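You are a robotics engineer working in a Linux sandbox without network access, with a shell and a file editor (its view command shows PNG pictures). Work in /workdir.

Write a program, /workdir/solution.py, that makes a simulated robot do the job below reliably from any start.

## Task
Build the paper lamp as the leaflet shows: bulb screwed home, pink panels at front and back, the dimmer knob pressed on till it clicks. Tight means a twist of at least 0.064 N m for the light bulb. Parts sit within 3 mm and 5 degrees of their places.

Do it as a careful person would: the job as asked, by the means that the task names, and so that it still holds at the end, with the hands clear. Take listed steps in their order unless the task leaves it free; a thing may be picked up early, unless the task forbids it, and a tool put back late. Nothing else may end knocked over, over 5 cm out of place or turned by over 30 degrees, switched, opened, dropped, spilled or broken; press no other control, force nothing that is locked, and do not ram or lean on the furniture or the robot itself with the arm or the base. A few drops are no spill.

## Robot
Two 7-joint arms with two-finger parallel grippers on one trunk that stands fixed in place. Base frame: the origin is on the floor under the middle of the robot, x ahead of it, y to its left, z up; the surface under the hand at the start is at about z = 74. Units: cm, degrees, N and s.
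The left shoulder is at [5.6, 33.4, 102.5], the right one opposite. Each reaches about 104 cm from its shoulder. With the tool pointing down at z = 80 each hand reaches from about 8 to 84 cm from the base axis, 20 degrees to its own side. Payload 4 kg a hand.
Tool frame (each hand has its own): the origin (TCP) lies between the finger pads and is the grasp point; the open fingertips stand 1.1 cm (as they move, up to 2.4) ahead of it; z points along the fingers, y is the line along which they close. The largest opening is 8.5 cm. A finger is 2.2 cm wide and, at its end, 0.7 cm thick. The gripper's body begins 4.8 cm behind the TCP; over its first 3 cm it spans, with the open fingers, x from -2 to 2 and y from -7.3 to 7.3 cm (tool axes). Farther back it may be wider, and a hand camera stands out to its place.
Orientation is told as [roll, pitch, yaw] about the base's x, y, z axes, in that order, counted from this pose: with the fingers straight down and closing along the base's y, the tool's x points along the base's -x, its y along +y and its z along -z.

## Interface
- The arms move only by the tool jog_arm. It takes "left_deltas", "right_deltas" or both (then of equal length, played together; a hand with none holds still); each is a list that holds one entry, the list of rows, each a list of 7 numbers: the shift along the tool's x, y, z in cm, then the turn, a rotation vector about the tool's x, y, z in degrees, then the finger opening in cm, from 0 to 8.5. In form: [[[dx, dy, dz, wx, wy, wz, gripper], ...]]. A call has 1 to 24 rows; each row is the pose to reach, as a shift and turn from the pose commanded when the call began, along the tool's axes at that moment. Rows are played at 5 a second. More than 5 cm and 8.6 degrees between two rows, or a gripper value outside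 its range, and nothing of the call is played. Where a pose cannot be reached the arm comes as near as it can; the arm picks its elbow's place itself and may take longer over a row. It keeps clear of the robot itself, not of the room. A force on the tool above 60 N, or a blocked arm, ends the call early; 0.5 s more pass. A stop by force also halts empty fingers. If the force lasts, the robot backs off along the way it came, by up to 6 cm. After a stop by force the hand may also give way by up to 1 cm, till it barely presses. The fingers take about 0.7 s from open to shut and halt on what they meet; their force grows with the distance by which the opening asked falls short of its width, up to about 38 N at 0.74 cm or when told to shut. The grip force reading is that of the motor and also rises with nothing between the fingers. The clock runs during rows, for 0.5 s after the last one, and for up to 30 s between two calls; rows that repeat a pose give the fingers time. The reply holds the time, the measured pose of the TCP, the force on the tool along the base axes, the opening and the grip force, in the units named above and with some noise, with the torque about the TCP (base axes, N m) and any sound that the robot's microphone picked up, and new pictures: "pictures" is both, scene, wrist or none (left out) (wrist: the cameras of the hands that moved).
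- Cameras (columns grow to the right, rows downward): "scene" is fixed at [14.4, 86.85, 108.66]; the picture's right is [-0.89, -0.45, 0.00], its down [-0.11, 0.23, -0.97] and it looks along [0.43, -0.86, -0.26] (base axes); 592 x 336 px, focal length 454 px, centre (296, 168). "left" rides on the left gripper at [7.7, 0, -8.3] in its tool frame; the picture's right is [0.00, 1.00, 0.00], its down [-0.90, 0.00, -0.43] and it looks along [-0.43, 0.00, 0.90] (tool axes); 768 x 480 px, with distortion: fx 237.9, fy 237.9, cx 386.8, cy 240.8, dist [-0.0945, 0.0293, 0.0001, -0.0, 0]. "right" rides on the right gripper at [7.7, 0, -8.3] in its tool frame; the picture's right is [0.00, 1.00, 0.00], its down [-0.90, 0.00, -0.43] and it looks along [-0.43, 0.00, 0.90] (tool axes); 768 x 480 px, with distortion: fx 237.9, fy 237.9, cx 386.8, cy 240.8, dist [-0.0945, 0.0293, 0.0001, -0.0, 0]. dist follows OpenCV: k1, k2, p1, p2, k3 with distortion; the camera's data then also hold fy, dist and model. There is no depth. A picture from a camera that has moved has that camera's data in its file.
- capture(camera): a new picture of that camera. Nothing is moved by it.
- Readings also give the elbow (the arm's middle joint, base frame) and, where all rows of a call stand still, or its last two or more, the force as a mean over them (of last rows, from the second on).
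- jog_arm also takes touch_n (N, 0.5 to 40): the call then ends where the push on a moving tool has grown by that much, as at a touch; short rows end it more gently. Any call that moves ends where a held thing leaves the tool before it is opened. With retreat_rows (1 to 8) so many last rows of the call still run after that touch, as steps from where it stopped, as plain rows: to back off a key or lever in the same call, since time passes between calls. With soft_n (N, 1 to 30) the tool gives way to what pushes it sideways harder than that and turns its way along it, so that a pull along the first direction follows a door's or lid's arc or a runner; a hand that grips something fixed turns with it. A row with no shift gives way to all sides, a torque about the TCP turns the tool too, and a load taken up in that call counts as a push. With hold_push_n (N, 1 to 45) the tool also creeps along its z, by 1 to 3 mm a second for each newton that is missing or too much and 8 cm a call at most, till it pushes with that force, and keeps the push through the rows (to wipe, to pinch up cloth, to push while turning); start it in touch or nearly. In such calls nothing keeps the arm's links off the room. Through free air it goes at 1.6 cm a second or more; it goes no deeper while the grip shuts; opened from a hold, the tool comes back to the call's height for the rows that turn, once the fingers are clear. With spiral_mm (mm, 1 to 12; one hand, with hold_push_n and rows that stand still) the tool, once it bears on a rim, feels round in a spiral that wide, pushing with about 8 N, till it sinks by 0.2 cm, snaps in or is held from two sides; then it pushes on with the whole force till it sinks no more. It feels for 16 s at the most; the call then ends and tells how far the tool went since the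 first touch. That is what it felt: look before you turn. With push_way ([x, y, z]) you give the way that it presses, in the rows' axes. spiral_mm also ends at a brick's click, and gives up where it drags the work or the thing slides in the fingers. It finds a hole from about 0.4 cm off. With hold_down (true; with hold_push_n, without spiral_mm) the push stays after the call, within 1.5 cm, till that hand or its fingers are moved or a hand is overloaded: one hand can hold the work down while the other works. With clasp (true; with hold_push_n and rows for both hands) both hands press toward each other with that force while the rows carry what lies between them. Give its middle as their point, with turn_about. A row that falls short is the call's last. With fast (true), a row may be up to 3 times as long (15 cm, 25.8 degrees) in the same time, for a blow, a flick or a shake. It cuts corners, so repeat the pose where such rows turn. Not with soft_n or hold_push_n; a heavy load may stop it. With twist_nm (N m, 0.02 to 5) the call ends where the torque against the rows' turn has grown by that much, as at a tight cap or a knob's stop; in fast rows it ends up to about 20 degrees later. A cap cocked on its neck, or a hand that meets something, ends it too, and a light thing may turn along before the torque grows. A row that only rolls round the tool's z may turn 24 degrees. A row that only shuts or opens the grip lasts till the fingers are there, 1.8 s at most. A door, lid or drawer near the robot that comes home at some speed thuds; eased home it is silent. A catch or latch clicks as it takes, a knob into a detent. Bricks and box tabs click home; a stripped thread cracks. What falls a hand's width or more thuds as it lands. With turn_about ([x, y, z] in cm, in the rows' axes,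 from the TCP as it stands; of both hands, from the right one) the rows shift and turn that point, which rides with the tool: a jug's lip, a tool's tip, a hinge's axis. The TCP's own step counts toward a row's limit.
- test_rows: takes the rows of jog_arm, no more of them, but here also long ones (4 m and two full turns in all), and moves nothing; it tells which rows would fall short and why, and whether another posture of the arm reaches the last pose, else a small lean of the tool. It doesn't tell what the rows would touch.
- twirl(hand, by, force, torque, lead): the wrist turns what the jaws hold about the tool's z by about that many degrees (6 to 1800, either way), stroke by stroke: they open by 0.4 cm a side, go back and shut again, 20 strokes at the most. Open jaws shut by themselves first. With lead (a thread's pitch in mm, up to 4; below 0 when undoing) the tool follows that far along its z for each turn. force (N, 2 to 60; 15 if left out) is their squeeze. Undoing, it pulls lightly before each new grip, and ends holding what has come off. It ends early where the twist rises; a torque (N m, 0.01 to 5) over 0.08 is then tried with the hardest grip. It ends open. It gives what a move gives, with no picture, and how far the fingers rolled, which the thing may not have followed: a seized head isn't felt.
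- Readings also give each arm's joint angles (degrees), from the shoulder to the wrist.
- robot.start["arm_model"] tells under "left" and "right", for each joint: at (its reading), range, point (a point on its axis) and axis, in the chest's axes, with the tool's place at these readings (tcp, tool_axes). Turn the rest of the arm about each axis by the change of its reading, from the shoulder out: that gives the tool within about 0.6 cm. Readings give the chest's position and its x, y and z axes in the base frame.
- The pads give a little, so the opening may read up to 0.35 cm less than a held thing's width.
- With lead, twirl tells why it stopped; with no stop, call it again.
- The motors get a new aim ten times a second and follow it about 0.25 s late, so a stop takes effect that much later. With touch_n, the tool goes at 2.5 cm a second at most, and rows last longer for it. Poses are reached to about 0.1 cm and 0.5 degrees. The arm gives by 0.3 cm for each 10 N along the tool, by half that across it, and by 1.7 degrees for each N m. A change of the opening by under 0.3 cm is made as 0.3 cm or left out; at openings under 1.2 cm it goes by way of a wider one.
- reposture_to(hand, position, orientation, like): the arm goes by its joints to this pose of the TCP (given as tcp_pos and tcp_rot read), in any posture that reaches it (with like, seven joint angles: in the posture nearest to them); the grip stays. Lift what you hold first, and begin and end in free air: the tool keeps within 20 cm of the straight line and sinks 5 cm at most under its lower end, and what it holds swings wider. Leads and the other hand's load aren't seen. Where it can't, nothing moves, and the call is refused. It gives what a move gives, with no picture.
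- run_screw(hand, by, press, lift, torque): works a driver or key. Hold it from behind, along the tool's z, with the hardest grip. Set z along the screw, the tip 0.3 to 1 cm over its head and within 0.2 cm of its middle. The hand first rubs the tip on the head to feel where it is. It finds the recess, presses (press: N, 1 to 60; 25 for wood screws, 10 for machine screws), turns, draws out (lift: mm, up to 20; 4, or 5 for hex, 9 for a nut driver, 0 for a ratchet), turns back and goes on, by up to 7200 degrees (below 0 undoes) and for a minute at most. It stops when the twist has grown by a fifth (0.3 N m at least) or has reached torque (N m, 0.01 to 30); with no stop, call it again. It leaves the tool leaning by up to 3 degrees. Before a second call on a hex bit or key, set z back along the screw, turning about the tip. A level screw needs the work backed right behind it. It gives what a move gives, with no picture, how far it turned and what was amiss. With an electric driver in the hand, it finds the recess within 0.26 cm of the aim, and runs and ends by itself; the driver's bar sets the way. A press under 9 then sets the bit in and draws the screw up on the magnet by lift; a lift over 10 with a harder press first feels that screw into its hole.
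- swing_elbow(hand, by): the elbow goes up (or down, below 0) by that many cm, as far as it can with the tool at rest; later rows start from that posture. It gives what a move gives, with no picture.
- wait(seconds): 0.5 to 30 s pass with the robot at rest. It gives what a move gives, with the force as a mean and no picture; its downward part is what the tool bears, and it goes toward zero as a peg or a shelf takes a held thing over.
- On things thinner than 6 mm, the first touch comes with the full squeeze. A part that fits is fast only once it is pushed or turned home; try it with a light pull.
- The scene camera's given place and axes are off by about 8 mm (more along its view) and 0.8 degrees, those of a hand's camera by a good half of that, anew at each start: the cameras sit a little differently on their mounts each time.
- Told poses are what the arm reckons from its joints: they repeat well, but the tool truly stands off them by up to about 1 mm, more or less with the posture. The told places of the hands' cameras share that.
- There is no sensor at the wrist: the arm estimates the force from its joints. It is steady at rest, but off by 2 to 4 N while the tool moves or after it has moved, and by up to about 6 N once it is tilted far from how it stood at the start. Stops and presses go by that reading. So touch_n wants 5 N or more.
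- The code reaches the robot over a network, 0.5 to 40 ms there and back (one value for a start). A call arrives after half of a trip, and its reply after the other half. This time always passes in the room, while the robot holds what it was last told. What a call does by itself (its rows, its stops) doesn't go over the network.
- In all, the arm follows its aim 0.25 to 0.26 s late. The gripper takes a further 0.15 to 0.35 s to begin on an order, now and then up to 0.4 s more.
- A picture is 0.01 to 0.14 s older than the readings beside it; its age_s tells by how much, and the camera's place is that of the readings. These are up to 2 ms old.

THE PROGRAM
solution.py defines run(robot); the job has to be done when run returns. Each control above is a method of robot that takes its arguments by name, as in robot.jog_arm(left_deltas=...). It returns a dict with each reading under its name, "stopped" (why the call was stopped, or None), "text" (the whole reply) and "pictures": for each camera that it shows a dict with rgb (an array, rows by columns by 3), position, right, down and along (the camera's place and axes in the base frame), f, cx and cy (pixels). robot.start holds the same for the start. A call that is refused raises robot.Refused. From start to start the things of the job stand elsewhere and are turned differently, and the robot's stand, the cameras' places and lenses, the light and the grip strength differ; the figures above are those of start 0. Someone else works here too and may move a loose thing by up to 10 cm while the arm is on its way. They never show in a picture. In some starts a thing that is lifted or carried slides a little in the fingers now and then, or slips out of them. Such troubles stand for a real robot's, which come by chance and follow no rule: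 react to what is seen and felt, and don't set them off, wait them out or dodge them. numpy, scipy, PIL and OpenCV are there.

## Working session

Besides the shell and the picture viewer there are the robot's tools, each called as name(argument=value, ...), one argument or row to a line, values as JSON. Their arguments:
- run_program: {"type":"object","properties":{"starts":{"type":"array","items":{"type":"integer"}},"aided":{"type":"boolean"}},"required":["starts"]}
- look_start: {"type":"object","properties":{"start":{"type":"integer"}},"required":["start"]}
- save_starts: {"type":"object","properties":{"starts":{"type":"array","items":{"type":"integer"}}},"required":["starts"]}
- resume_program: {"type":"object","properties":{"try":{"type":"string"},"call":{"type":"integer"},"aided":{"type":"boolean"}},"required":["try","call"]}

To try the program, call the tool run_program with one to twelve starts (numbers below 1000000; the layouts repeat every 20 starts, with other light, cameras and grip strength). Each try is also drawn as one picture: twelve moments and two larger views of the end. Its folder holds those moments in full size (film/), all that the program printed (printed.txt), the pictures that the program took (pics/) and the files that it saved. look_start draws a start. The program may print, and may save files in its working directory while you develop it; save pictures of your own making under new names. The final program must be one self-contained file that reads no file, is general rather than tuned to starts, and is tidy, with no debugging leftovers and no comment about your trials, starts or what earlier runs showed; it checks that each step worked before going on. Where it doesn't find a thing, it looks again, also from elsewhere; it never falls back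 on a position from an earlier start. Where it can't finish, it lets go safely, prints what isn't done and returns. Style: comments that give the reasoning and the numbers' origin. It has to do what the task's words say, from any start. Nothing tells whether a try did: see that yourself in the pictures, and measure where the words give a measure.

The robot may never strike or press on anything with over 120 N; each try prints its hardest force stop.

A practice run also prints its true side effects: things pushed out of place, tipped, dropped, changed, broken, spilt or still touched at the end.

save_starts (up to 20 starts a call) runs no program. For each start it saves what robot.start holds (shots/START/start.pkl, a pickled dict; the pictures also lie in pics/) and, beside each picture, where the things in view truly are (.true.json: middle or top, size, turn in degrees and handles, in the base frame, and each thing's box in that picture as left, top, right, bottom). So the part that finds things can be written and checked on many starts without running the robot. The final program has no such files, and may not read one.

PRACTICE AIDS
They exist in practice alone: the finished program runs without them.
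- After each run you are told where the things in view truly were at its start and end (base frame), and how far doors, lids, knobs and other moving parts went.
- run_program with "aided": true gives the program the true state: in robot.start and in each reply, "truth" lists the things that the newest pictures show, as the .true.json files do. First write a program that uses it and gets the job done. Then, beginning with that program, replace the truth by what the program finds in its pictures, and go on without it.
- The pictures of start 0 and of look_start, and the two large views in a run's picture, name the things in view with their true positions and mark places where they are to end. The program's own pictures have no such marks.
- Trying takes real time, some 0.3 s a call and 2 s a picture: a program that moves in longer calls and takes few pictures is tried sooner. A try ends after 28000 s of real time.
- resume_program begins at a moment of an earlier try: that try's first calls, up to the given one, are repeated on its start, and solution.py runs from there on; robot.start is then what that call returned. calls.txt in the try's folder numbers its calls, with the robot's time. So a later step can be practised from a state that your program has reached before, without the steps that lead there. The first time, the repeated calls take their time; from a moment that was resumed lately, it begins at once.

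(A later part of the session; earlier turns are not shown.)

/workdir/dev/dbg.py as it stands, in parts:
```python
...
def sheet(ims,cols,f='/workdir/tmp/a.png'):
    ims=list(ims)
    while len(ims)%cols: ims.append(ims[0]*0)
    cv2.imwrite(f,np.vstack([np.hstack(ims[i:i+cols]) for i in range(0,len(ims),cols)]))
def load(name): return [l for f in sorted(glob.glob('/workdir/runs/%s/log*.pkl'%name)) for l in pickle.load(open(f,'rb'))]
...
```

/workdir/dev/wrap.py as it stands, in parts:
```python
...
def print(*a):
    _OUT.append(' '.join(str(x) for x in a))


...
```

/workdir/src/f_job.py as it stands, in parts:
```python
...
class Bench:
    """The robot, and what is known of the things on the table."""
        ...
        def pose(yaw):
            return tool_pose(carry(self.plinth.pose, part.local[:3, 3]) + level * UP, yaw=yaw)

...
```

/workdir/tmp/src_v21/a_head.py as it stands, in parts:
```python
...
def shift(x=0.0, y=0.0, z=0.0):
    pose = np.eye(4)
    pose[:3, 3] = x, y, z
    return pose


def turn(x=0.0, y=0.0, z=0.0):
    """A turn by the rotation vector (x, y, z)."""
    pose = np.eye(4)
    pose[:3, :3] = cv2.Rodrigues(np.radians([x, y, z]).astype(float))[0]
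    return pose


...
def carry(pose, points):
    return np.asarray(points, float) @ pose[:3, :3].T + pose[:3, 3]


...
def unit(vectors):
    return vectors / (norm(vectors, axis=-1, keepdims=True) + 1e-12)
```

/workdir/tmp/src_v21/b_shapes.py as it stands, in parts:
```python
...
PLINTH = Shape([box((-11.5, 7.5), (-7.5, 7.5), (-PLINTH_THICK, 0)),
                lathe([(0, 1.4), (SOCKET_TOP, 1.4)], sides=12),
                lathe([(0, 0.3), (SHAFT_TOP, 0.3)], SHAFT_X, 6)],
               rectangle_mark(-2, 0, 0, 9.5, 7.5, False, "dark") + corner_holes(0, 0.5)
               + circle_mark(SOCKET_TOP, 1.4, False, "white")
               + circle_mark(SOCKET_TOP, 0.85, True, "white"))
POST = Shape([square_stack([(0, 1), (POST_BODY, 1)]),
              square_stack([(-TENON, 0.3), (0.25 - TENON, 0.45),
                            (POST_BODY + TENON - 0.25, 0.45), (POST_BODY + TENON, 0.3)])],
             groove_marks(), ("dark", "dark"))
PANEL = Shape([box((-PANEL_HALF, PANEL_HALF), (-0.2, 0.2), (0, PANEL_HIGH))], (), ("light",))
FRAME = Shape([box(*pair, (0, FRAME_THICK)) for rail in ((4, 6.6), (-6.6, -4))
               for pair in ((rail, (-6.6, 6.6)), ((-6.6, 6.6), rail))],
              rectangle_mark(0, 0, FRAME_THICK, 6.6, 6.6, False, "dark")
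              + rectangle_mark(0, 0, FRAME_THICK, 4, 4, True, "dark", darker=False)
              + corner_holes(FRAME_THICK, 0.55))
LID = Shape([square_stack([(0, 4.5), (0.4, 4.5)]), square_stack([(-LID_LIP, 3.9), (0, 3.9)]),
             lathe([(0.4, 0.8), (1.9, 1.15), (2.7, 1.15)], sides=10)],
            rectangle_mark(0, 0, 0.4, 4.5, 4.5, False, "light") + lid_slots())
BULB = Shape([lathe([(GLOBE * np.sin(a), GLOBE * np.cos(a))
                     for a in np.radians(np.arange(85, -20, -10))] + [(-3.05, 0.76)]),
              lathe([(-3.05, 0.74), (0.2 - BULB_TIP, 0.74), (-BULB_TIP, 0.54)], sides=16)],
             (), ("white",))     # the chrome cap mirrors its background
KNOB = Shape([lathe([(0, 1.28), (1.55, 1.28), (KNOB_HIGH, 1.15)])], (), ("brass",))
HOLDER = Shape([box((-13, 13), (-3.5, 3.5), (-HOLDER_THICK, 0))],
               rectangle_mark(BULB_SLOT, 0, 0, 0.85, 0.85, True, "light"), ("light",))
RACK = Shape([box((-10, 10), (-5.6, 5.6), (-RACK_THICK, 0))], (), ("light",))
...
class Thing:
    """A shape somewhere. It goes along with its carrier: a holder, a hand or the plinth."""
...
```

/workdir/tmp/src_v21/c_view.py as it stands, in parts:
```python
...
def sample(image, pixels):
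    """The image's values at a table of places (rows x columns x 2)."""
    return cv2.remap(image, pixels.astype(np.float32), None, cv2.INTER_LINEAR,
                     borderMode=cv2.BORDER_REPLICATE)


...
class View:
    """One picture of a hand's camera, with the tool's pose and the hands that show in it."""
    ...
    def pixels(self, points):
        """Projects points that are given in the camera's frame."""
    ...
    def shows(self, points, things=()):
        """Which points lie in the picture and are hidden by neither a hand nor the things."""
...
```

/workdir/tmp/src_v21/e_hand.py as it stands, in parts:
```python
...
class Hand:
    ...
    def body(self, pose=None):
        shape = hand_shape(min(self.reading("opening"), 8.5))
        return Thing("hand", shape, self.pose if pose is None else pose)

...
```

View /workdir/tmp/a.png

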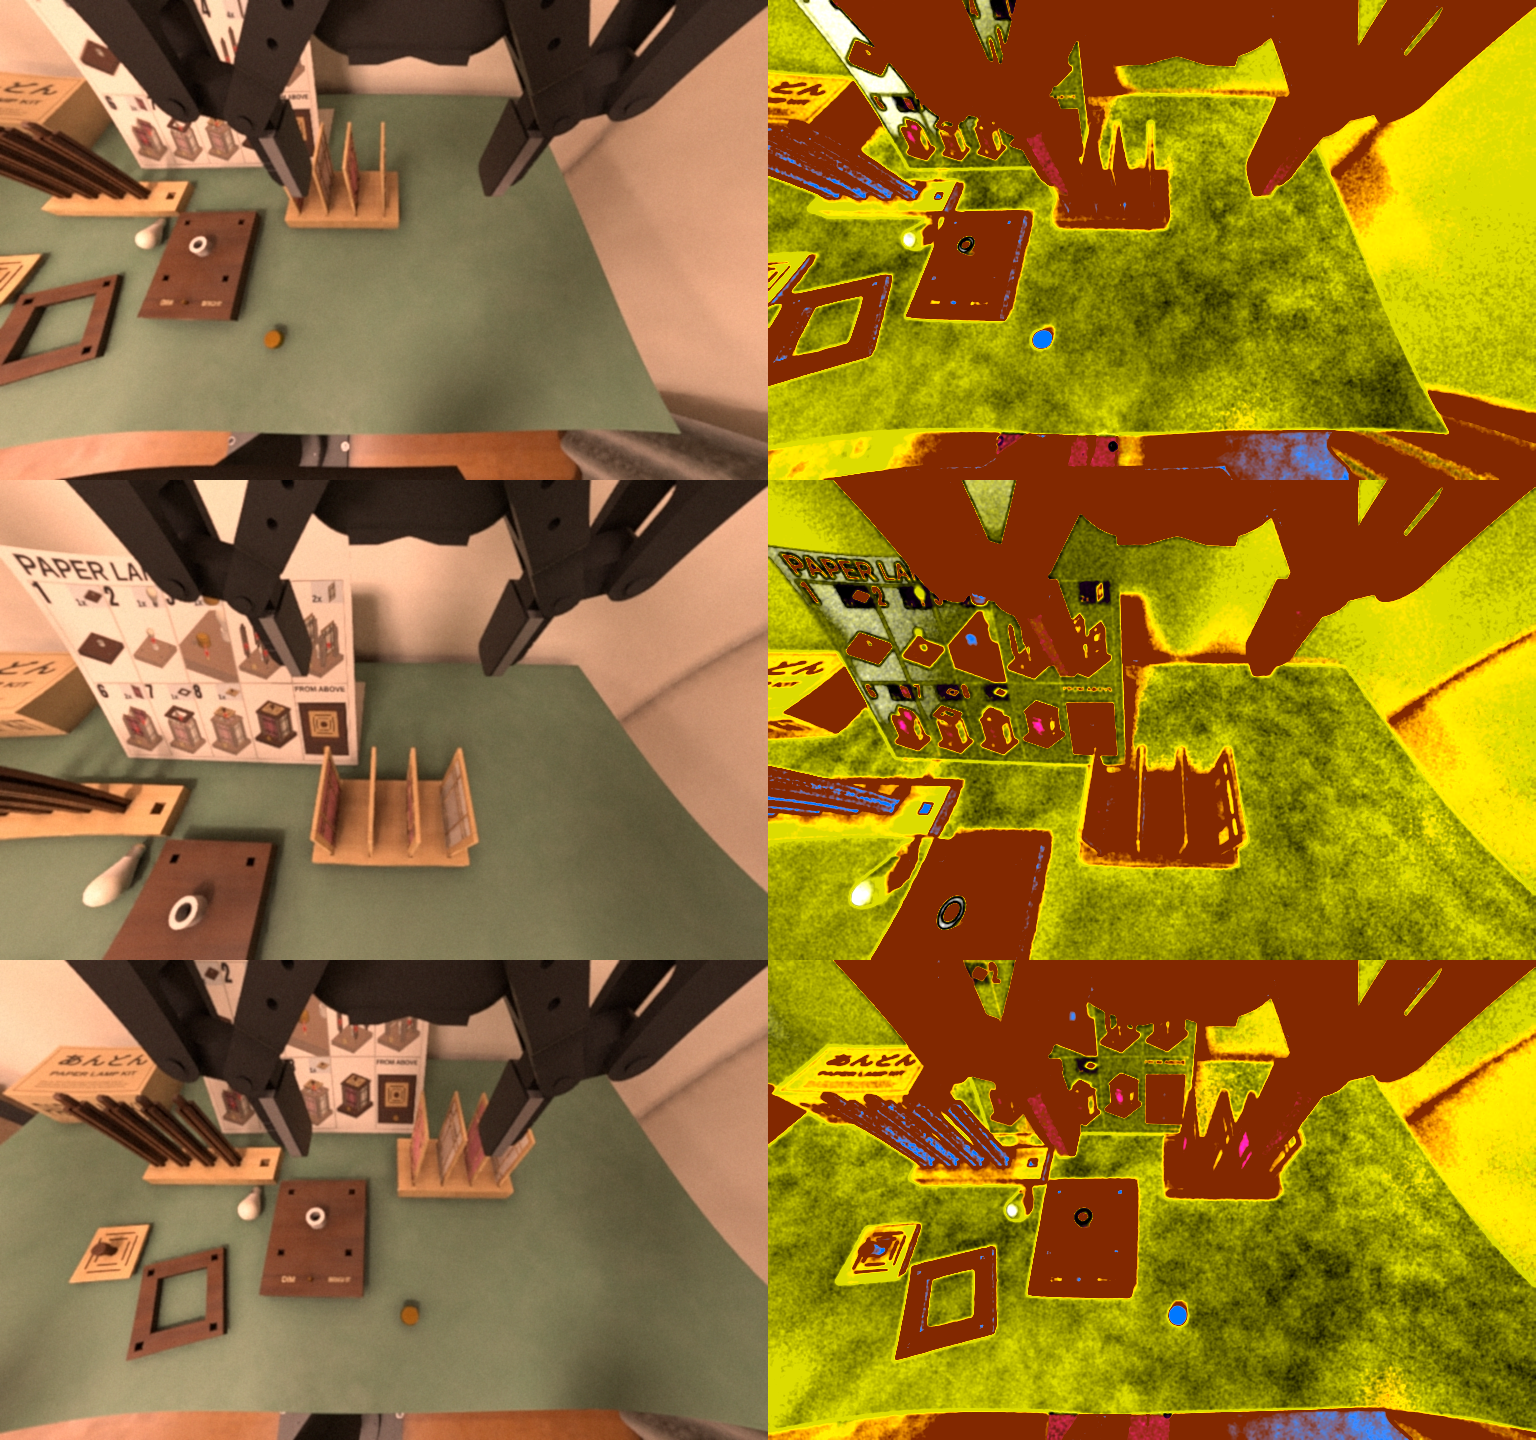

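save_starts(
  starts=[222,5001,5002,5003,5004,5005,5006,5007,5008,5009,5010,5011,5012,5013,5014,5015,5016,5017,5018,5019],
)

```text
shots/222: start.pkl, pics/000_scene.true.json, pics/000_right.true.json, pics/000_left.true.json
shots/5001: start.pkl, pics/000_scene.true.json, pics/000_right.true.json, pics/000_left.true.json
shots/5002: start.pkl, pics/000_scene.true.json, pics/000_right.true.json, pics/000_left.true.json
shots/5003: start.pkl, pics/000_scene.true.json, pics/000_right.true.json, pics/000_left.true.json
shots/5004: start.pkl, pics/000_scene.true.json, pics/000_right.true.json, pics/000_left.true.json
shots/5005: start.pkl, pics/000_scene.true.json, pics/000_right.true.json, pics/000_left.true.json
shots/5006: start.pkl, pics/000_scene.true.json, pics/000_right.true.json, pics/000_left.true.json
shots/5007: start.pkl, pics/000_scene.true.json, pics/000_right.true.json, pics/000_left.true.json
shots/5008: start.pkl, pics/000_scene.true.json, pics/000_right.true.json, pics/000_left.true.json
shots/5009: start.pkl, pics/000_scene.true.json, pics/000_right.true.json, pics/000_left.true.json
shots/5010: start.pkl, pics/000_scene.true.json, pics/000_right.true.json, pics/000_left.true.json
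shots/5011: start.pkl, pics/000_scene.true.json, pics/000_right.true.json, pics/000_left.true.json
shots/5012: start.pkl, pics/000_scene.true.json, pics/000_right.true.json, pics/000_left.true.json
shots/5013: start.pkl, pics/000_scene.true.json, pics/000_right.true.json, pics/000_left.true.json
shots/5014: start.pkl, pics/000_scene.true.json, pics/000_right.true.json, pics/000_left.true.json
shots/5015: start.pkl, pics/000_scene.true.json, pics/000_right.true.json, pics/000_left.true.json
shots/5016: start.pkl, pics/000_scene.true.json, pics/000_right.true.json, pics/000_left.true.json
shots/5017: start.pkl, pics/000_scene.true.json, pics/000_right.true.json, pics/000_left.true.json
shots/5018: start.pkl, pics/000_scene.true.json, pics/000_right.true.json, pics/000_left.true.json
shots/5019: start.pkl, pics/000_scene.true.json, pics/000_right.true.json, pics/000_left.true.json
```

save_starts(
  starts=[5020,5021,5022,5023,5024,5025,5026,5027,5028,5029,5030,5031,5032,5033,5034,5035,5036,5037,5038,5039],
)

```text
shots/5020: start.pkl, pics/000_scene.true.json, pics/000_right.true.json, pics/000_left.true.json
shots/5021: start.pkl, pics/000_scene.true.json, pics/000_right.true.json, pics/000_left.true.json
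shots/5022: start.pkl, pics/000_scene.true.json, pics/000_right.true.json, pics/000_left.true.json
shots/5023: start.pkl, pics/000_scene.true.json, pics/000_right.true.json, pics/000_left.true.json
shots/5024: start.pkl, pics/000_scene.true.json, pics/000_right.true.json, pics/000_left.true.json
shots/5025: start.pkl, pics/000_scene.true.json, pics/000_right.true.json, pics/000_left.true.json
shots/5026: start.pkl, pics/000_scene.true.json, pics/000_right.true.json, pics/000_left.true.json
shots/5027: start.pkl, pics/000_scene.true.json, pics/000_right.true.json, pics/000_left.true.json
shots/5028: start.pkl, pics/000_scene.true.json, pics/000_right.true.json, pics/000_left.true.json
shots/5029: start.pkl, pics/000_scene.true.json, pics/000_right.true.json, pics/000_left.true.json
shots/5030: start.pkl, pics/000_scene.true.json, pics/000_right.true.json, pics/000_left.true.json
shots/5031: start.pkl, pics/000_scene.true.json, pics/000_right.true.json, pics/000_left.true.json
shots/5032: start.pkl, pics/000_scene.true.json, pics/000_right.true.json, pics/000_left.true.json
shots/5033: start.pkl, pics/000_scene.true.json, pics/000_right.true.json, pics/000_left.true.json
shots/5034: start.pkl, pics/000_scene.true.json, pics/000_right.true.json, pics/000_left.true.json
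shots/5035: start.pkl, pics/000_scene.true.json, pics/000_right.true.json, pics/000_left.true.json
shots/5036: start.pkl, pics/000_scene.true.json, pics/000_right.true.json, pics/000_left.true.json
shots/5037: start.pkl, pics/000_scene.true.json, pics/000_right.true.json, pics/000_left.true.json
shots/5038: start.pkl, pics/000_scene.true.json, pics/000_right.true.json, pics/000_left.true.json
shots/5039: start.pkl, pics/000_scene.true.json, pics/000_right.true.json, pics/000_left.true.json
```

save_starts(
  starts=[5040,5041,5042,5043,5044,5045,5046,5047,5048,5049,5050,5051,5052,5053,5054,5055,5056,5057,5058,5059],
)

```text
shots/5040: start.pkl, pics/000_scene.true.json, pics/000_right.true.json, pics/000_left.true.json
shots/5041: start.pkl, pics/000_scene.true.json, pics/000_right.true.json, pics/000_left.true.json
shots/5042: start.pkl, pics/000_scene.true.json, pics/000_right.true.json, pics/000_left.true.json
shots/5043: start.pkl, pics/000_scene.true.json, pics/000_right.true.json, pics/000_left.true.json
shots/5044: start.pkl, pics/000_scene.true.json, pics/000_right.true.json, pics/000_left.true.json
shots/5045: start.pkl, pics/000_scene.true.json, pics/000_right.true.json, pics/000_left.true.json
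shots/5046: start.pkl, pics/000_scene.true.json, pics/000_right.true.json, pics/000_left.true.json
shots/5047: start.pkl, pics/000_scene.true.json, pics/000_right.true.json, pics/000_left.true.json
shots/5048: start.pkl, pics/000_scene.true.json, pics/000_right.true.json, pics/000_left.true.json
shots/5049: start.pkl, pics/000_scene.true.json, pics/000_right.true.json, pics/000_left.true.json
shots/5050: start.pkl, pics/000_scene.true.json, pics/000_right.true.json, pics/000_left.true.json
shots/5051: start.pkl, pics/000_scene.true.json, pics/000_right.true.json, pics/000_left.true.json
shots/5052: start.pkl, pics/000_scene.true.json, pics/000_right.true.json, pics/000_left.true.json
shots/5053: start.pkl, pics/000_scene.true.json, pics/000_right.true.json, pics/000_left.true.json
shots/5054: start.pkl, pics/000_scene.true.json, pics/000_right.true.json, pics/000_left.true.json
shots/5055: start.pkl, pics/000_scene.true.json, pics/000_right.true.json, pics/000_left.true.json
shots/5056: start.pkl, pics/000_scene.true.json, pics/000_right.true.json, pics/000_left.true.json
shots/5057: start.pkl, pics/000_scene.true.json, pics/000_right.true.json, pics/000_left.true.json
shots/5058: start.pkl, pics/000_scene.true.json, pics/000_right.true.json, pics/000_left.true.json
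shots/5059: start.pkl, pics/000_scene.true.json, pics/000_right.true.json, pics/000_left.true.json
```

save_starts(
  starts=[5060,5061,5062,5063,5064,5065,5066,5067,5068,5069,5070,5071,5072,5073,5074,5075,5076,5077,5078,5079],
)

```text
shots/5060: start.pkl, pics/000_scene.true.json, pics/000_right.true.json, pics/000_left.true.json
shots/5061: start.pkl, pics/000_scene.true.json, pics/000_right.true.json, pics/000_left.true.json
shots/5062: start.pkl, pics/000_scene.true.json, pics/000_right.true.json, pics/000_left.true.json
shots/5063: start.pkl, pics/000_scene.true.json, pics/000_right.true.json, pics/000_left.true.json
shots/5064: start.pkl, pics/000_scene.true.json, pics/000_right.true.json, pics/000_left.true.json
shots/5065: start.pkl, pics/000_scene.true.json, pics/000_right.true.json, pics/000_left.true.json
shots/5066: start.pkl, pics/000_scene.true.json, pics/000_right.true.json, pics/000_left.true.json
shots/5067: start.pkl, pics/000_scene.true.json, pics/000_right.true.json, pics/000_left.true.json
shots/5068: start.pkl, pics/000_scene.true.json, pics/000_right.true.json, pics/000_left.true.json
shots/5069: start.pkl, pics/000_scene.true.json, pics/000_right.true.json, pics/000_left.true.json
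shots/5070: start.pkl, pics/000_scene.true.json, pics/000_right.true.json, pics/000_left.true.json
shots/5071: start.pkl, pics/000_scene.true.json, pics/000_right.true.json, pics/000_left.true.json
shots/5072: start.pkl, pics/000_scene.true.json, pics/000_right.true.json, pics/000_left.true.json
shots/5073: start.pkl, pics/000_scene.true.json, pics/000_right.true.json, pics/000_left.true.json
shots/5074: start.pkl, pics/000_scene.true.json, pics/000_right.true.json, pics/000_left.true.json
shots/5075: start.pkl, pics/000_scene.true.json, pics/000_right.true.json, pics/000_left.true.json
shots/5076: start.pkl, pics/000_scene.true.json, pics/000_right.true.json, pics/000_left.true.json
shots/5077: start.pkl, pics/000_scene.true.json, pics/000_right.true.json, pics/000_left.true.json
shots/5078: start.pkl, pics/000_scene.true.json, pics/000_right.true.json, pics/000_left.true.json
shots/5079: start.pkl, pics/000_scene.true.json, pics/000_right.true.json, pics/000_left.true.json
```

save_starts(
  starts=[5080,5081,5082,5083,5084,5085,5086,5087,5088,5089,5090,5091,5092,5093,5094,5095,5096,5097,5098,5099],
)

```text
shots/5080: start.pkl, pics/000_scene.true.json, pics/000_right.true.json, pics/000_left.true.json
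shots/5081: start.pkl, pics/000_scene.true.json, pics/000_right.true.json, pics/000_left.true.json
shots/5082: start.pkl, pics/000_scene.true.json, pics/000_right.true.json, pics/000_left.true.json
shots/5083: start.pkl, pics/000_scene.true.json, pics/000_right.true.json, pics/000_left.true.json
shots/5084: start.pkl, pics/000_scene.true.json, pics/000_right.true.json, pics/000_left.true.json
shots/5085: start.pkl, pics/000_scene.true.json, pics/000_right.true.json, pics/000_left.true.json
shots/5086: start.pkl, pics/000_scene.true.json, pics/000_right.true.json, pics/000_left.true.json
shots/5087: start.pkl, pics/000_scene.true.json, pics/000_right.true.json, pics/000_left.true.json
shots/5088: start.pkl, pics/000_scene.true.json, pics/000_right.true.json, pics/000_left.true.json
shots/5089: start.pkl, pics/000_scene.true.json, pics/000_right.true.json, pics/000_left.true.json
shots/5090: start.pkl, pics/000_scene.true.json, pics/000_right.true.json, pics/000_left.true.json
shots/5091: start.pkl, pics/000_scene.true.json, pics/000_right.true.json, pics/000_left.true.json
shots/5092: start.pkl, pics/000_scene.true.json, pics/000_right.true.json, pics/000_left.true.json
shots/5093: start.pkl, pics/000_scene.true.json, pics/000_right.true.json, pics/000_left.true.json
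shots/5094: start.pkl, pics/000_scene.true.json, pics/000_right.true.json, pics/000_left.true.json
shots/5095: start.pkl, pics/000_scene.true.json, pics/000_right.true.json, pics/000_left.true.json
shots/5096: start.pkl, pics/000_scene.true.json, pics/000_right.true.json, pics/000_left.true.json
shots/5097: start.pkl, pics/000_scene.true.json, pics/000_right.true.json, pics/000_left.true.json
shots/5098: start.pkl, pics/000_scene.true.json, pics/000_right.true.json, pics/000_left.true.json
shots/5099: start.pkl, pics/000_scene.true.json, pics/000_right.true.json, pics/000_left.true.json
```

save_starts(
  starts=[5100,5101,5102,5103,5104,5105,5106,5107,5108,5109,5110,5111,5112,5113,5114,5115,5116,5117,5118,5119],
)

```text
shots/5100: start.pkl, pics/000_scene.true.json, pics/000_right.true.json, pics/000_left.true.json
shots/5101: start.pkl, pics/000_scene.true.json, pics/000_right.true.json, pics/000_left.true.json
shots/5102: start.pkl, pics/000_scene.true.json, pics/000_right.true.json, pics/000_left.true.json
shots/5103: start.pkl, pics/000_scene.true.json, pics/000_right.true.json, pics/000_left.true.json
shots/5104: start.pkl, pics/000_scene.true.json, pics/000_right.true.json, pics/000_left.true.json
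shots/5105: start.pkl, pics/000_scene.true.json, pics/000_right.true.json, pics/000_left.true.json
shots/5106: start.pkl, pics/000_scene.true.json, pics/000_right.true.json, pics/000_left.true.json
shots/5107: start.pkl, pics/000_scene.true.json, pics/000_right.true.json, pics/000_left.true.json
shots/5108: start.pkl, pics/000_scene.true.json, pics/000_right.true.json, pics/000_left.true.json
shots/5109: start.pkl, pics/000_scene.true.json, pics/000_right.true.json, pics/000_left.true.json
shots/5110: start.pkl, pics/000_scene.true.json, pics/000_right.true.json, pics/000_left.true.json
shots/5111: start.pkl, pics/000_scene.true.json, pics/000_right.true.json, pics/000_left.true.json
shots/5112: start.pkl, pics/000_scene.true.json, pics/000_right.true.json, pics/000_left.true.json
shots/5113: start.pkl, pics/000_scene.true.json, pics/000_right.true.json, pics/000_left.true.json
shots/5114: start.pkl, pics/000_scene.true.json, pics/000_right.true.json, pics/000_left.true.json
shots/5115: start.pkl, pics/000_scene.true.json, pics/000_right.true.json, pics/000_left.true.json
shots/5116: start.pkl, pics/000_scene.true.json, pics/000_right.true.json, pics/000_left.true.json
shots/5117: start.pkl, pics/000_scene.true.json, pics/000_right.true.json, pics/000_left.true.json
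shots/5118: start.pkl, pics/000_scene.true.json, pics/000_right.true.json, pics/000_left.true.json
shots/5119: start.pkl, pics/000_scene.true.json, pics/000_right.true.json, pics/000_left.true.json
```

save_starts(
  starts=[5120,5121,5122,5123,5124,5125,5126,5127,5128,5129,5130,5131,5132,5133,5134,5135,5136,5137,5138,5139],
)

```text
shots/5120: start.pkl, pics/000_scene.true.json, pics/000_right.true.json, pics/000_left.true.json
shots/5121: start.pkl, pics/000_scene.true.json, pics/000_right.true.json, pics/000_left.true.json
shots/5122: start.pkl, pics/000_scene.true.json, pics/000_right.true.json, pics/000_left.true.json
shots/5123: start.pkl, pics/000_scene.true.json, pics/000_right.true.json, pics/000_left.true.json
shots/5124: start.pkl, pics/000_scene.true.json, pics/000_right.true.json, pics/000_left.true.json
shots/5125: start.pkl, pics/000_scene.true.json, pics/000_right.true.json, pics/000_left.true.json
shots/5126: start.pkl, pics/000_scene.true.json, pics/000_right.true.json, pics/000_left.true.json
shots/5127: start.pkl, pics/000_scene.true.json, pics/000_right.true.json, pics/000_left.true.json
shots/5128: start.pkl, pics/000_scene.true.json, pics/000_right.true.json, pics/000_left.true.json
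shots/5129: start.pkl, pics/000_scene.true.json, pics/000_right.true.json, pics/000_left.true.json
shots/5130: start.pkl, pics/000_scene.true.json, pics/000_right.true.json, pics/000_left.true.json
shots/5131: start.pkl, pics/000_scene.true.json, pics/000_right.true.json, pics/000_left.true.json
shots/5132: start.pkl, pics/000_scene.true.json, pics/000_right.true.json, pics/000_left.true.json
shots/5133: start.pkl, pics/000_scene.true.json, pics/000_right.true.json, pics/000_left.true.json
shots/5134: start.pkl, pics/000_scene.true.json, pics/000_right.true.json, pics/000_left.true.json
shots/5135: start.pkl, pics/000_scene.true.json, pics/000_right.true.json, pics/000_left.true.json
shots/5136: start.pkl, pics/000_scene.true.json, pics/000_right.true.json, pics/000_left.true.json
shots/5137: start.pkl, pics/000_scene.true.json, pics/000_right.true.json, pics/000_left.true.json
shots/5138: start.pkl, pics/000_scene.true.json, pics/000_right.true.json, pics/000_left.true.json
shots/5139: start.pkl, pics/000_scene.true.json, pics/000_right.true.json, pics/000_left.true.json
```

save_starts(
  starts=[5140,5141,5142,5143,5144,5145,5146,5147,5148,5149,5150,5151,5152,5153,5154,5155,5156,5157,5158,5159],
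)

```text
shots/5140: start.pkl, pics/000_scene.true.json, pics/000_right.true.json, pics/000_left.true.json
shots/5141: start.pkl, pics/000_scene.true.json, pics/000_right.true.json, pics/000_left.true.json
shots/5142: start.pkl, pics/000_scene.true.json, pics/000_right.true.json, pics/000_left.true.json
shots/5143: start.pkl, pics/000_scene.true.json, pics/000_right.true.json, pics/000_left.true.json
shots/5144: start.pkl, pics/000_scene.true.json, pics/000_right.true.json, pics/000_left.true.json
shots/5145: start.pkl, pics/000_scene.true.json, pics/000_right.true.json, pics/000_left.true.json
shots/5146: start.pkl, pics/000_scene.true.json, pics/000_right.true.json, pics/000_left.true.json
shots/5147: start.pkl, pics/000_scene.true.json, pics/000_right.true.json, pics/000_left.true.json
shots/5148: start.pkl, pics/000_scene.true.json, pics/000_right.true.json, pics/000_left.true.json
shots/5149: start.pkl, pics/000_scene.true.json, pics/000_right.true.json, pics/000_left.true.json
shots/5150: start.pkl, pics/000_scene.true.json, pics/000_right.true.json, pics/000_left.true.json
shots/5151: start.pkl, pics/000_scene.true.json, pics/000_right.true.json, pics/000_left.true.json
shots/5152: start.pkl, pics/000_scene.true.json, pics/000_right.true.json, pics/000_left.true.json
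shots/5153: start.pkl, pics/000_scene.true.json, pics/000_right.true.json, pics/000_left.true.json
shots/5154: start.pkl, pics/000_scene.true.json, pics/000_right.true.json, pics/000_left.true.json
shots/5155: start.pkl, pics/000_scene.true.json, pics/000_right.true.json, pics/000_left.true.json
shots/5156: start.pkl, pics/000_scene.true.json, pics/000_right.true.json, pics/000_left.true.json
shots/5157: start.pkl, pics/000_scene.true.json, pics/000_right.true.json, pics/000_left.true.json
shots/5158: start.pkl, pics/000_scene.true.json, pics/000_right.true.json, pics/000_left.true.json
shots/5159: start.pkl, pics/000_scene.true.json, pics/000_right.true.json, pics/000_left.true.json
```

```bash
cd /workdir && head -c 900 shots/222/pics/000_right.true.json; ls shots | wc -l
```

```text
{"time_s": 0.0, "things": [{"name": "grooved post", "centre": [59.9, 27.7, 83.2], "size": [2.0, 2.0, 17.2], "yaw": -91.0, "tilt": 0, "foot_top_z": [74.6, 91.8], "box": [650, 236, 897, 321]}, {"name": "grooved post", "centre": [59.8, 22.5, 83.2], "size": [2.0, 2.0, 17.2], "yaw": -91.0, "tilt": 0, "foot_top_z": [74.6, 91.8], "box": [620, 235, 800, 313]}, {"name": "grooved post", "centre": [59.8, 17.3, 83.2], "size": [2.0, 2.0, 17.2], "yaw": -91.0, "tilt": 0, "foot_top_z": [74.6, 91.8], "box": [589, 235, 731, 309]}, {"name": "grooved post", "centre": [59.7, 12.1, 83.2], "size": [2.0, 2.0, 17.2], "yaw": -91.0, "tilt": 0, "foot_top_z": [74.6, 91.8], "box": [560, 235, 675, 309]}, {"name": "pink lamp panel", "centre": [58.9, -21.0, 81.5], "size": [9.3, 0.4, 13.9], "yaw": -1.0, "tilt": 2, "foot_top_z": [74.6, 88.5], "box": [351, 208, 369, 316]}, {"name": "white lamp panel", "centre": [58.8, -26.180
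```

```bash
cd /workdir && cat > dev/col.py <<'EOF'
exec(open('/workdir/dev/dbg.py').read())
import json
cv2.setNumThreads(1)
class R:
    Refused=Exception
    def __init__(s,st): s.start=st
def scene(n):
    st=pickle.load(open(f'/workdir/shots/{n}/start.pkl','rb'));b=Bench(R(st))
    tr={}
    for c in ('scene','left','right'):
        for x in json.load(open(f'/workdir/shots/{n}/pics/000_{c}.true.json'))['things']: tr[(x['name'],*x['centre'])]=x
    T=[];P={}
    G=lambda *a:list(itertools.product(*a))
    for x in tr.values():
        nm=x['name'];p=shift(*x['centre'])@turn(z=x['yaw']) if 'yaw' in x else shift(*x['centre'])
        if nm=='grooved post': s,pts=POST,G((0,),(0,),np.arange(1,13,.5))
        elif 'panel holder' in nm: s,pts=RACK,G((-9,-4.8,0,4.8,9),np.arange(-5,5.1),(0.01,))
        elif 'panel' in nm: s,pts=PANEL,G((-3,-1,1,3),(0,),np.arange(3,12.6))
        elif 'frame' in nm: s,pts=FRAME,G((-5.3,5.3),np.arange(-3,3.1),(1.2,))+G(np.arange(-3,3.1),(-5.3,5.3),(1.2,))
        elif 'lid' in nm: s,pts=LID,G((-3.9,3.9),np.arange(-3,3.1),(.4,))+G(np.arange(-3,3.1),(-3.9,3.9),(.4,))
        elif 'knob' in nm: s,pts=KNOB,G((-.3,0,.3),(-.3,0,.3),(1.2,))
        elif 'plinth' in nm: s,pts=PLINTH,G(np.arange(-7,7,1.5),(-6.5,-3.5,3.5,6.5),(0,));p=p@turn(z=90)
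        elif 'post holder' in nm: s,pts=HOLDER,G(np.arange(-11,11.1),(-2.3,2.3),(0,))
        elif 'bulb' in nm: s,pts=BULB,G((-.3,0,.3),(-.3,0,.3),(-1.3,))
        else: continue
        t=Thing(nm,s,p@shift(*-s.middle));T.append(t);P[t]=carry(t.pose,pts)
    views=[View(st['pictures'][h.name],h.pose,h.mount,[k.body() for k in b.hands]) for h in b.hands]
    for v in views:
        pl=[t for t in T if t.shape is PLINTH][0]
        out={}
        for t,pts in P.items():
            ok=v.shows(pts,[o for o in T if o is not t])
            if t.shape is PANEL and abs(unit(v.pose[:3,3]-pts[0])@t.pose[:3,1])<.3: continue
            out.setdefault(t.name,[]).append(v.pixels(carry(inv(v.pose),pts[ok])))
        pts=np.array(G(np.arange(30,70.),np.arange(-45,45.),(74,)));ok=v.shows(pts,T)
        out['table']=[v.pixels(carry(inv(v.pose),pts[ok]))]
        v.spots={k:np.vstack(p) for k,p in out.items() if len(np.vstack(p))>5}
    return b,T,views
NS=sorted(int(n) for n in os.listdir('/workdir/shots'))
if __name__=='__main__':
    D=[]
    for n in NS:
        b,T,views=scene(n)
        for v,c in zip(views,'lr'):
            im=cv2.GaussianBlur(v.rgb,(0,0),.8)
            noise=np.median(np.abs(sample(v.rgb-cv2.GaussianBlur(v.rgb,(0,0),2),v.spots['table'].round()[None])))*1.48
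            D.append((n,c,{k:np.median(sample(im,p[None])[0],0) for k,p in v.spots.items()},noise,v.spots))
    pickle.dump(D,open('/workdir/tmp/col.pkl','wb'))
EOF
time python3 dev/col.py; cat > tmp/c1.py <<'EOF'
import pickle,numpy as np
np.set_printoptions(precision=2,suppress=True,linewidth=200)
D=pickle.load(open('tmp/col.pkl','rb'))
f=lambda c:(lambda l:np.array([l[0]-l[1],l[2]-l[1],l[1]]))(np.log(c+4))
T=np.array([f(d[2]['table']) for d in D])
q=[0,1,5,50,95,99,100]
print('table',*np.percentile(T,q,axis=0).T,sep='\n');print('noise',np.percentile([d[3] for d in D],q))
for k in sorted({k for d in D for k in d[2]}):
    A=np.array([f(d[2][k])-f(d[2]['table']) for d in D if k in d[2]])
    print('%-17s'%k,len(A),*np.percentile(A,[1,10,50,90,99],axis=0).T)
for j,nm in enumerate(('red','blue','bright')):
    o=np.argsort(T[:,j]);print(nm,[(D[i][0],D[i][1]) for i in o[:4]],[(D[i][0],D[i][1]) for i in o[-4:]])
o=np.argsort([d[3] for d in D]);print('noise',[(D[i][0],D[i][1]) for i in o[-5:]])
print('would fail',((T[:,0]>-.11)|(T[:,1]>-.01)|(T[:,2]<4.05)).mean())
EOF
python3 tmp/c1.py
```

```text
Traceback (most recent call last):
  File "/workdir/dev/col.py", line 43, in <module>
    b,T,views=scene(n)
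              ~~~~~^^^
  File "/workdir/dev/col.py", line 29, in scene
    pl=[t for t in T if t.shape is PLINTH][0]
       ~~~~~~~~~~~~~~~~~~~~~~~~~~~~~~~~~~~^^^
IndexError: list index out of range

real	0m10.923s
user	0m10.799s
sys	0m0.166s
Traceback (most recent call last):
  File "/workdir/tmp/c1.py", line 3, in <module>
    D=pickle.load(open('tmp/col.pkl','rb'))
                  ~~~~^^^^^^^^^^^^^^^^^^^^
FileNotFoundError: [Errno 2] No such file or directory: 'tmp/col.pkl'
```

```bash
cd /workdir && sed -i '/pl=\[t for t in T if t.shape is PLINTH/d' dev/col.py && python3 dev/col.py; python3 tmp/c1.py
```

```text
table
[-0.31 -0.29 -0.26 -0.21 -0.16 -0.11  0.07]
[-0.34 -0.26 -0.24 -0.19 -0.15 -0.13 -0.09]
[4.59 4.62 4.67 4.82 4.98 5.03 5.1 ]
noise [0.83 0.87 0.93 1.56 2.69 2.96 3.09]
dimmer knob       313 [0.02 0.35 0.5  0.52 0.77] [-1.21 -1.1  -0.98 -0.73 -0.04] [-0.75 -0.53 -0.32 -0.13  0.4 ]
grooved post      359 [0.39 0.49 0.53 0.58 0.62] [-0.36 -0.29 -0.2  -0.15 -0.1 ] [-1.86 -1.63 -1.12 -0.85 -0.7 ]
lamp lid          338 [0.05 0.3  0.37 0.39 0.4 ] [-0.19 -0.17 -0.14 -0.08 -0.01] [-0.16  0.07  0.24  0.36  0.44]
lamp plinth       356 [0.46 0.49 0.51 0.54 0.55] [-0.13 -0.11 -0.09 -0.06 -0.05] [-0.72 -0.67 -0.59 -0.54 -0.51]
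light bulb        330 [0.17 0.21 0.23 0.25 0.26] [0.03 0.08 0.14 0.17 0.2 ] [0.03 0.32 0.57 0.69 0.74]
panel holder      322 [0.37 0.39 0.41 0.44 0.58] [-0.21 -0.18 -0.17 -0.1   0.1 ] [-0.38 -0.11  0.06  0.12  0.18]
pink lamp panel   323 [0.51 0.56 0.61 0.66 0.69] [-0.02  0.03  0.14  0.23  0.25] [-0.72 -0.52 -0.2  -0.03  0.02]
post holder       360 [0.35 0.37 0.38 0.39 0.4 ] [-0.19 -0.18 -0.16 -0.15 -0.1 ] [-0.15  0.1   0.21  0.29  0.32]
table             360 [0. 0. 0. 0. 0.] [0. 0. 0. 0. 0.] [0. 0. 0. 0. 0.]
top frame         360 [0.3  0.43 0.5  0.52 0.54] [-0.09 -0.07 -0.04  0.02  0.04] [-0.62 -0.57 -0.48 -0.35 -0.24]
white lamp panel  237 [0.28 0.3  0.33 0.38 0.43] [-0.18 -0.06  0.03  0.08  0.1 ] [-0.41 -0.21  0.01  0.16  0.24]
red [(5, 'l'), (5152, 'l'), (5144, 'l'), (5027, 'l')] [(5029, 'r'), (5079, 'l'), (5037, 'r'), (222, 'r')]
blue [(222, 'r'), (5079, 'l'), (5037, 'r'), (5029, 'r')] [(5153, 'l'), (5027, 'l'), (5, 'l'), (0, 'l')]
bright [(19, 'l'), (5048, 'r'), (5048, 'l'), (5142, 'r')] [(5005, 'r'), (2, 'r'), (5121, 'r'), (5071, 'l')]
noise [(5081, 'r'), (5035, 'l'), (5015, 'l'), (5002, 'r'), (5079, 'l')]
would fail 0.011111111111111112
```

```bash
cd /workdir && cat > tmp/c2.py <<'EOF'
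exec(open('/workdir/dev/dbg.py').read())
def both(rgb):
    logs = np.log(cv2.GaussianBlur(rgb.astype(np.float32), (0, 0), 0.8) + 4)
    logs[..., 0] -= logs[..., 1]; logs[..., 2] -= logs[..., 1]
    table = (logs[..., 0] < -0.1) & (logs[..., 2] < 0) & (logs[..., 1] > 4)
    old=np.median(logs[table], axis=0) if table.sum()>2000 else np.full(3,np.nan)
    lit=logs[::3,::3].reshape(-1,3); lit=lit[lit[:,1]>4]
    g=np.percentile(lit[:,0],1)
    new=np.median(lit[lit[:,0]<g+0.12],axis=0)
    return old,new,table.mean(),g
D=pickle.load(open('tmp/col.pkl','rb'));E=[]
for n,c,cols,_,_ in D:
    st=pickle.load(open(f'shots/{n}/start.pkl','rb'));old,new,sh,g=both(st['pictures']['left' if c=='l' else 'right']['rgb'])
    l=np.log(cols['table']+4);E.append(np.r_[new-(l[0]-l[1],l[1],l[2]-l[1]),new[0]-g])
print(np.percentile(E,[0,1,50,99,100],axis=0).T)
E=[];I=[]
for d in sorted(glob.glob('runs/02[67]*'))[::2]+['runs/027_start222']:
    for i,l in enumerate(load(d[5:])):
        old,new,sh,g=both(cv2.imdecode(l['jpg'],1));E.append(np.r_[new-old,sh,new[0]-g]);I.append((d,i))
        if '222' in d and i<14: print(i,l['arm'],new)
E=np.array(E);print(np.nanpercentile(E[:-26],[0,1,50,99,100],axis=0).T,[I[i] for i in np.argsort(E[:-26,3])[:5]])
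ims=[]
for n,c in [(222,'right'),(222,'left'),(5037,'right'),(5079,'left'),(5029,'right'),(5,'left')]:
    ims.append(pickle.load(open(f'shots/{n}/start.pkl','rb'))['pictures'][c]['rgb'][::-1,::-1,::-1])
sheet(ims,2)
EOF
python3 tmp/c2.py
```

```text
[[-0.03 -0.02 -0.    0.01  0.01]
 [-0.09 -0.07  0.01  0.13  0.15]
 [-0.01 -0.01  0.    0.01  0.01]
 [ 0.02  0.02  0.03  0.03  0.04]]
0 left [-0.22  4.88 -0.18]
1 right [ 0.07  4.76 -0.34]
2 left [-0.22  4.8  -0.18]
3 left [-0.22  4.88 -0.17]
4 left [-0.23  4.86 -0.18]
5 left [-0.23  4.84 -0.18]
6 right [ 0.08  4.79 -0.33]
7 right [ 0.07  4.87 -0.32]
8 right [ 0.07  4.83 -0.33]
9 right [ 0.07  4.86 -0.33]
10 left [-0.22  4.82 -0.18]
11 right [ 0.07  4.87 -0.33]
12 left [-0.22  4.81 -0.18]
13 right [ 0.07  4.72 -0.34]
[[-0.   -0.   -0.    0.    0.  ]
 [-0.02 -0.    0.    0.01  0.01]
 [-0.   -0.   -0.    0.    0.  ]
 [ 0.1   0.13  0.31  0.54  0.68]
 [ 0.02  0.02  0.03  0.04  0.05]] [('runs/027_start231', 54), ('runs/027_start231', 50), ('runs/027_start231', 52), ('runs/026_start211', 57), ('runs/026_start211', 55)]
```

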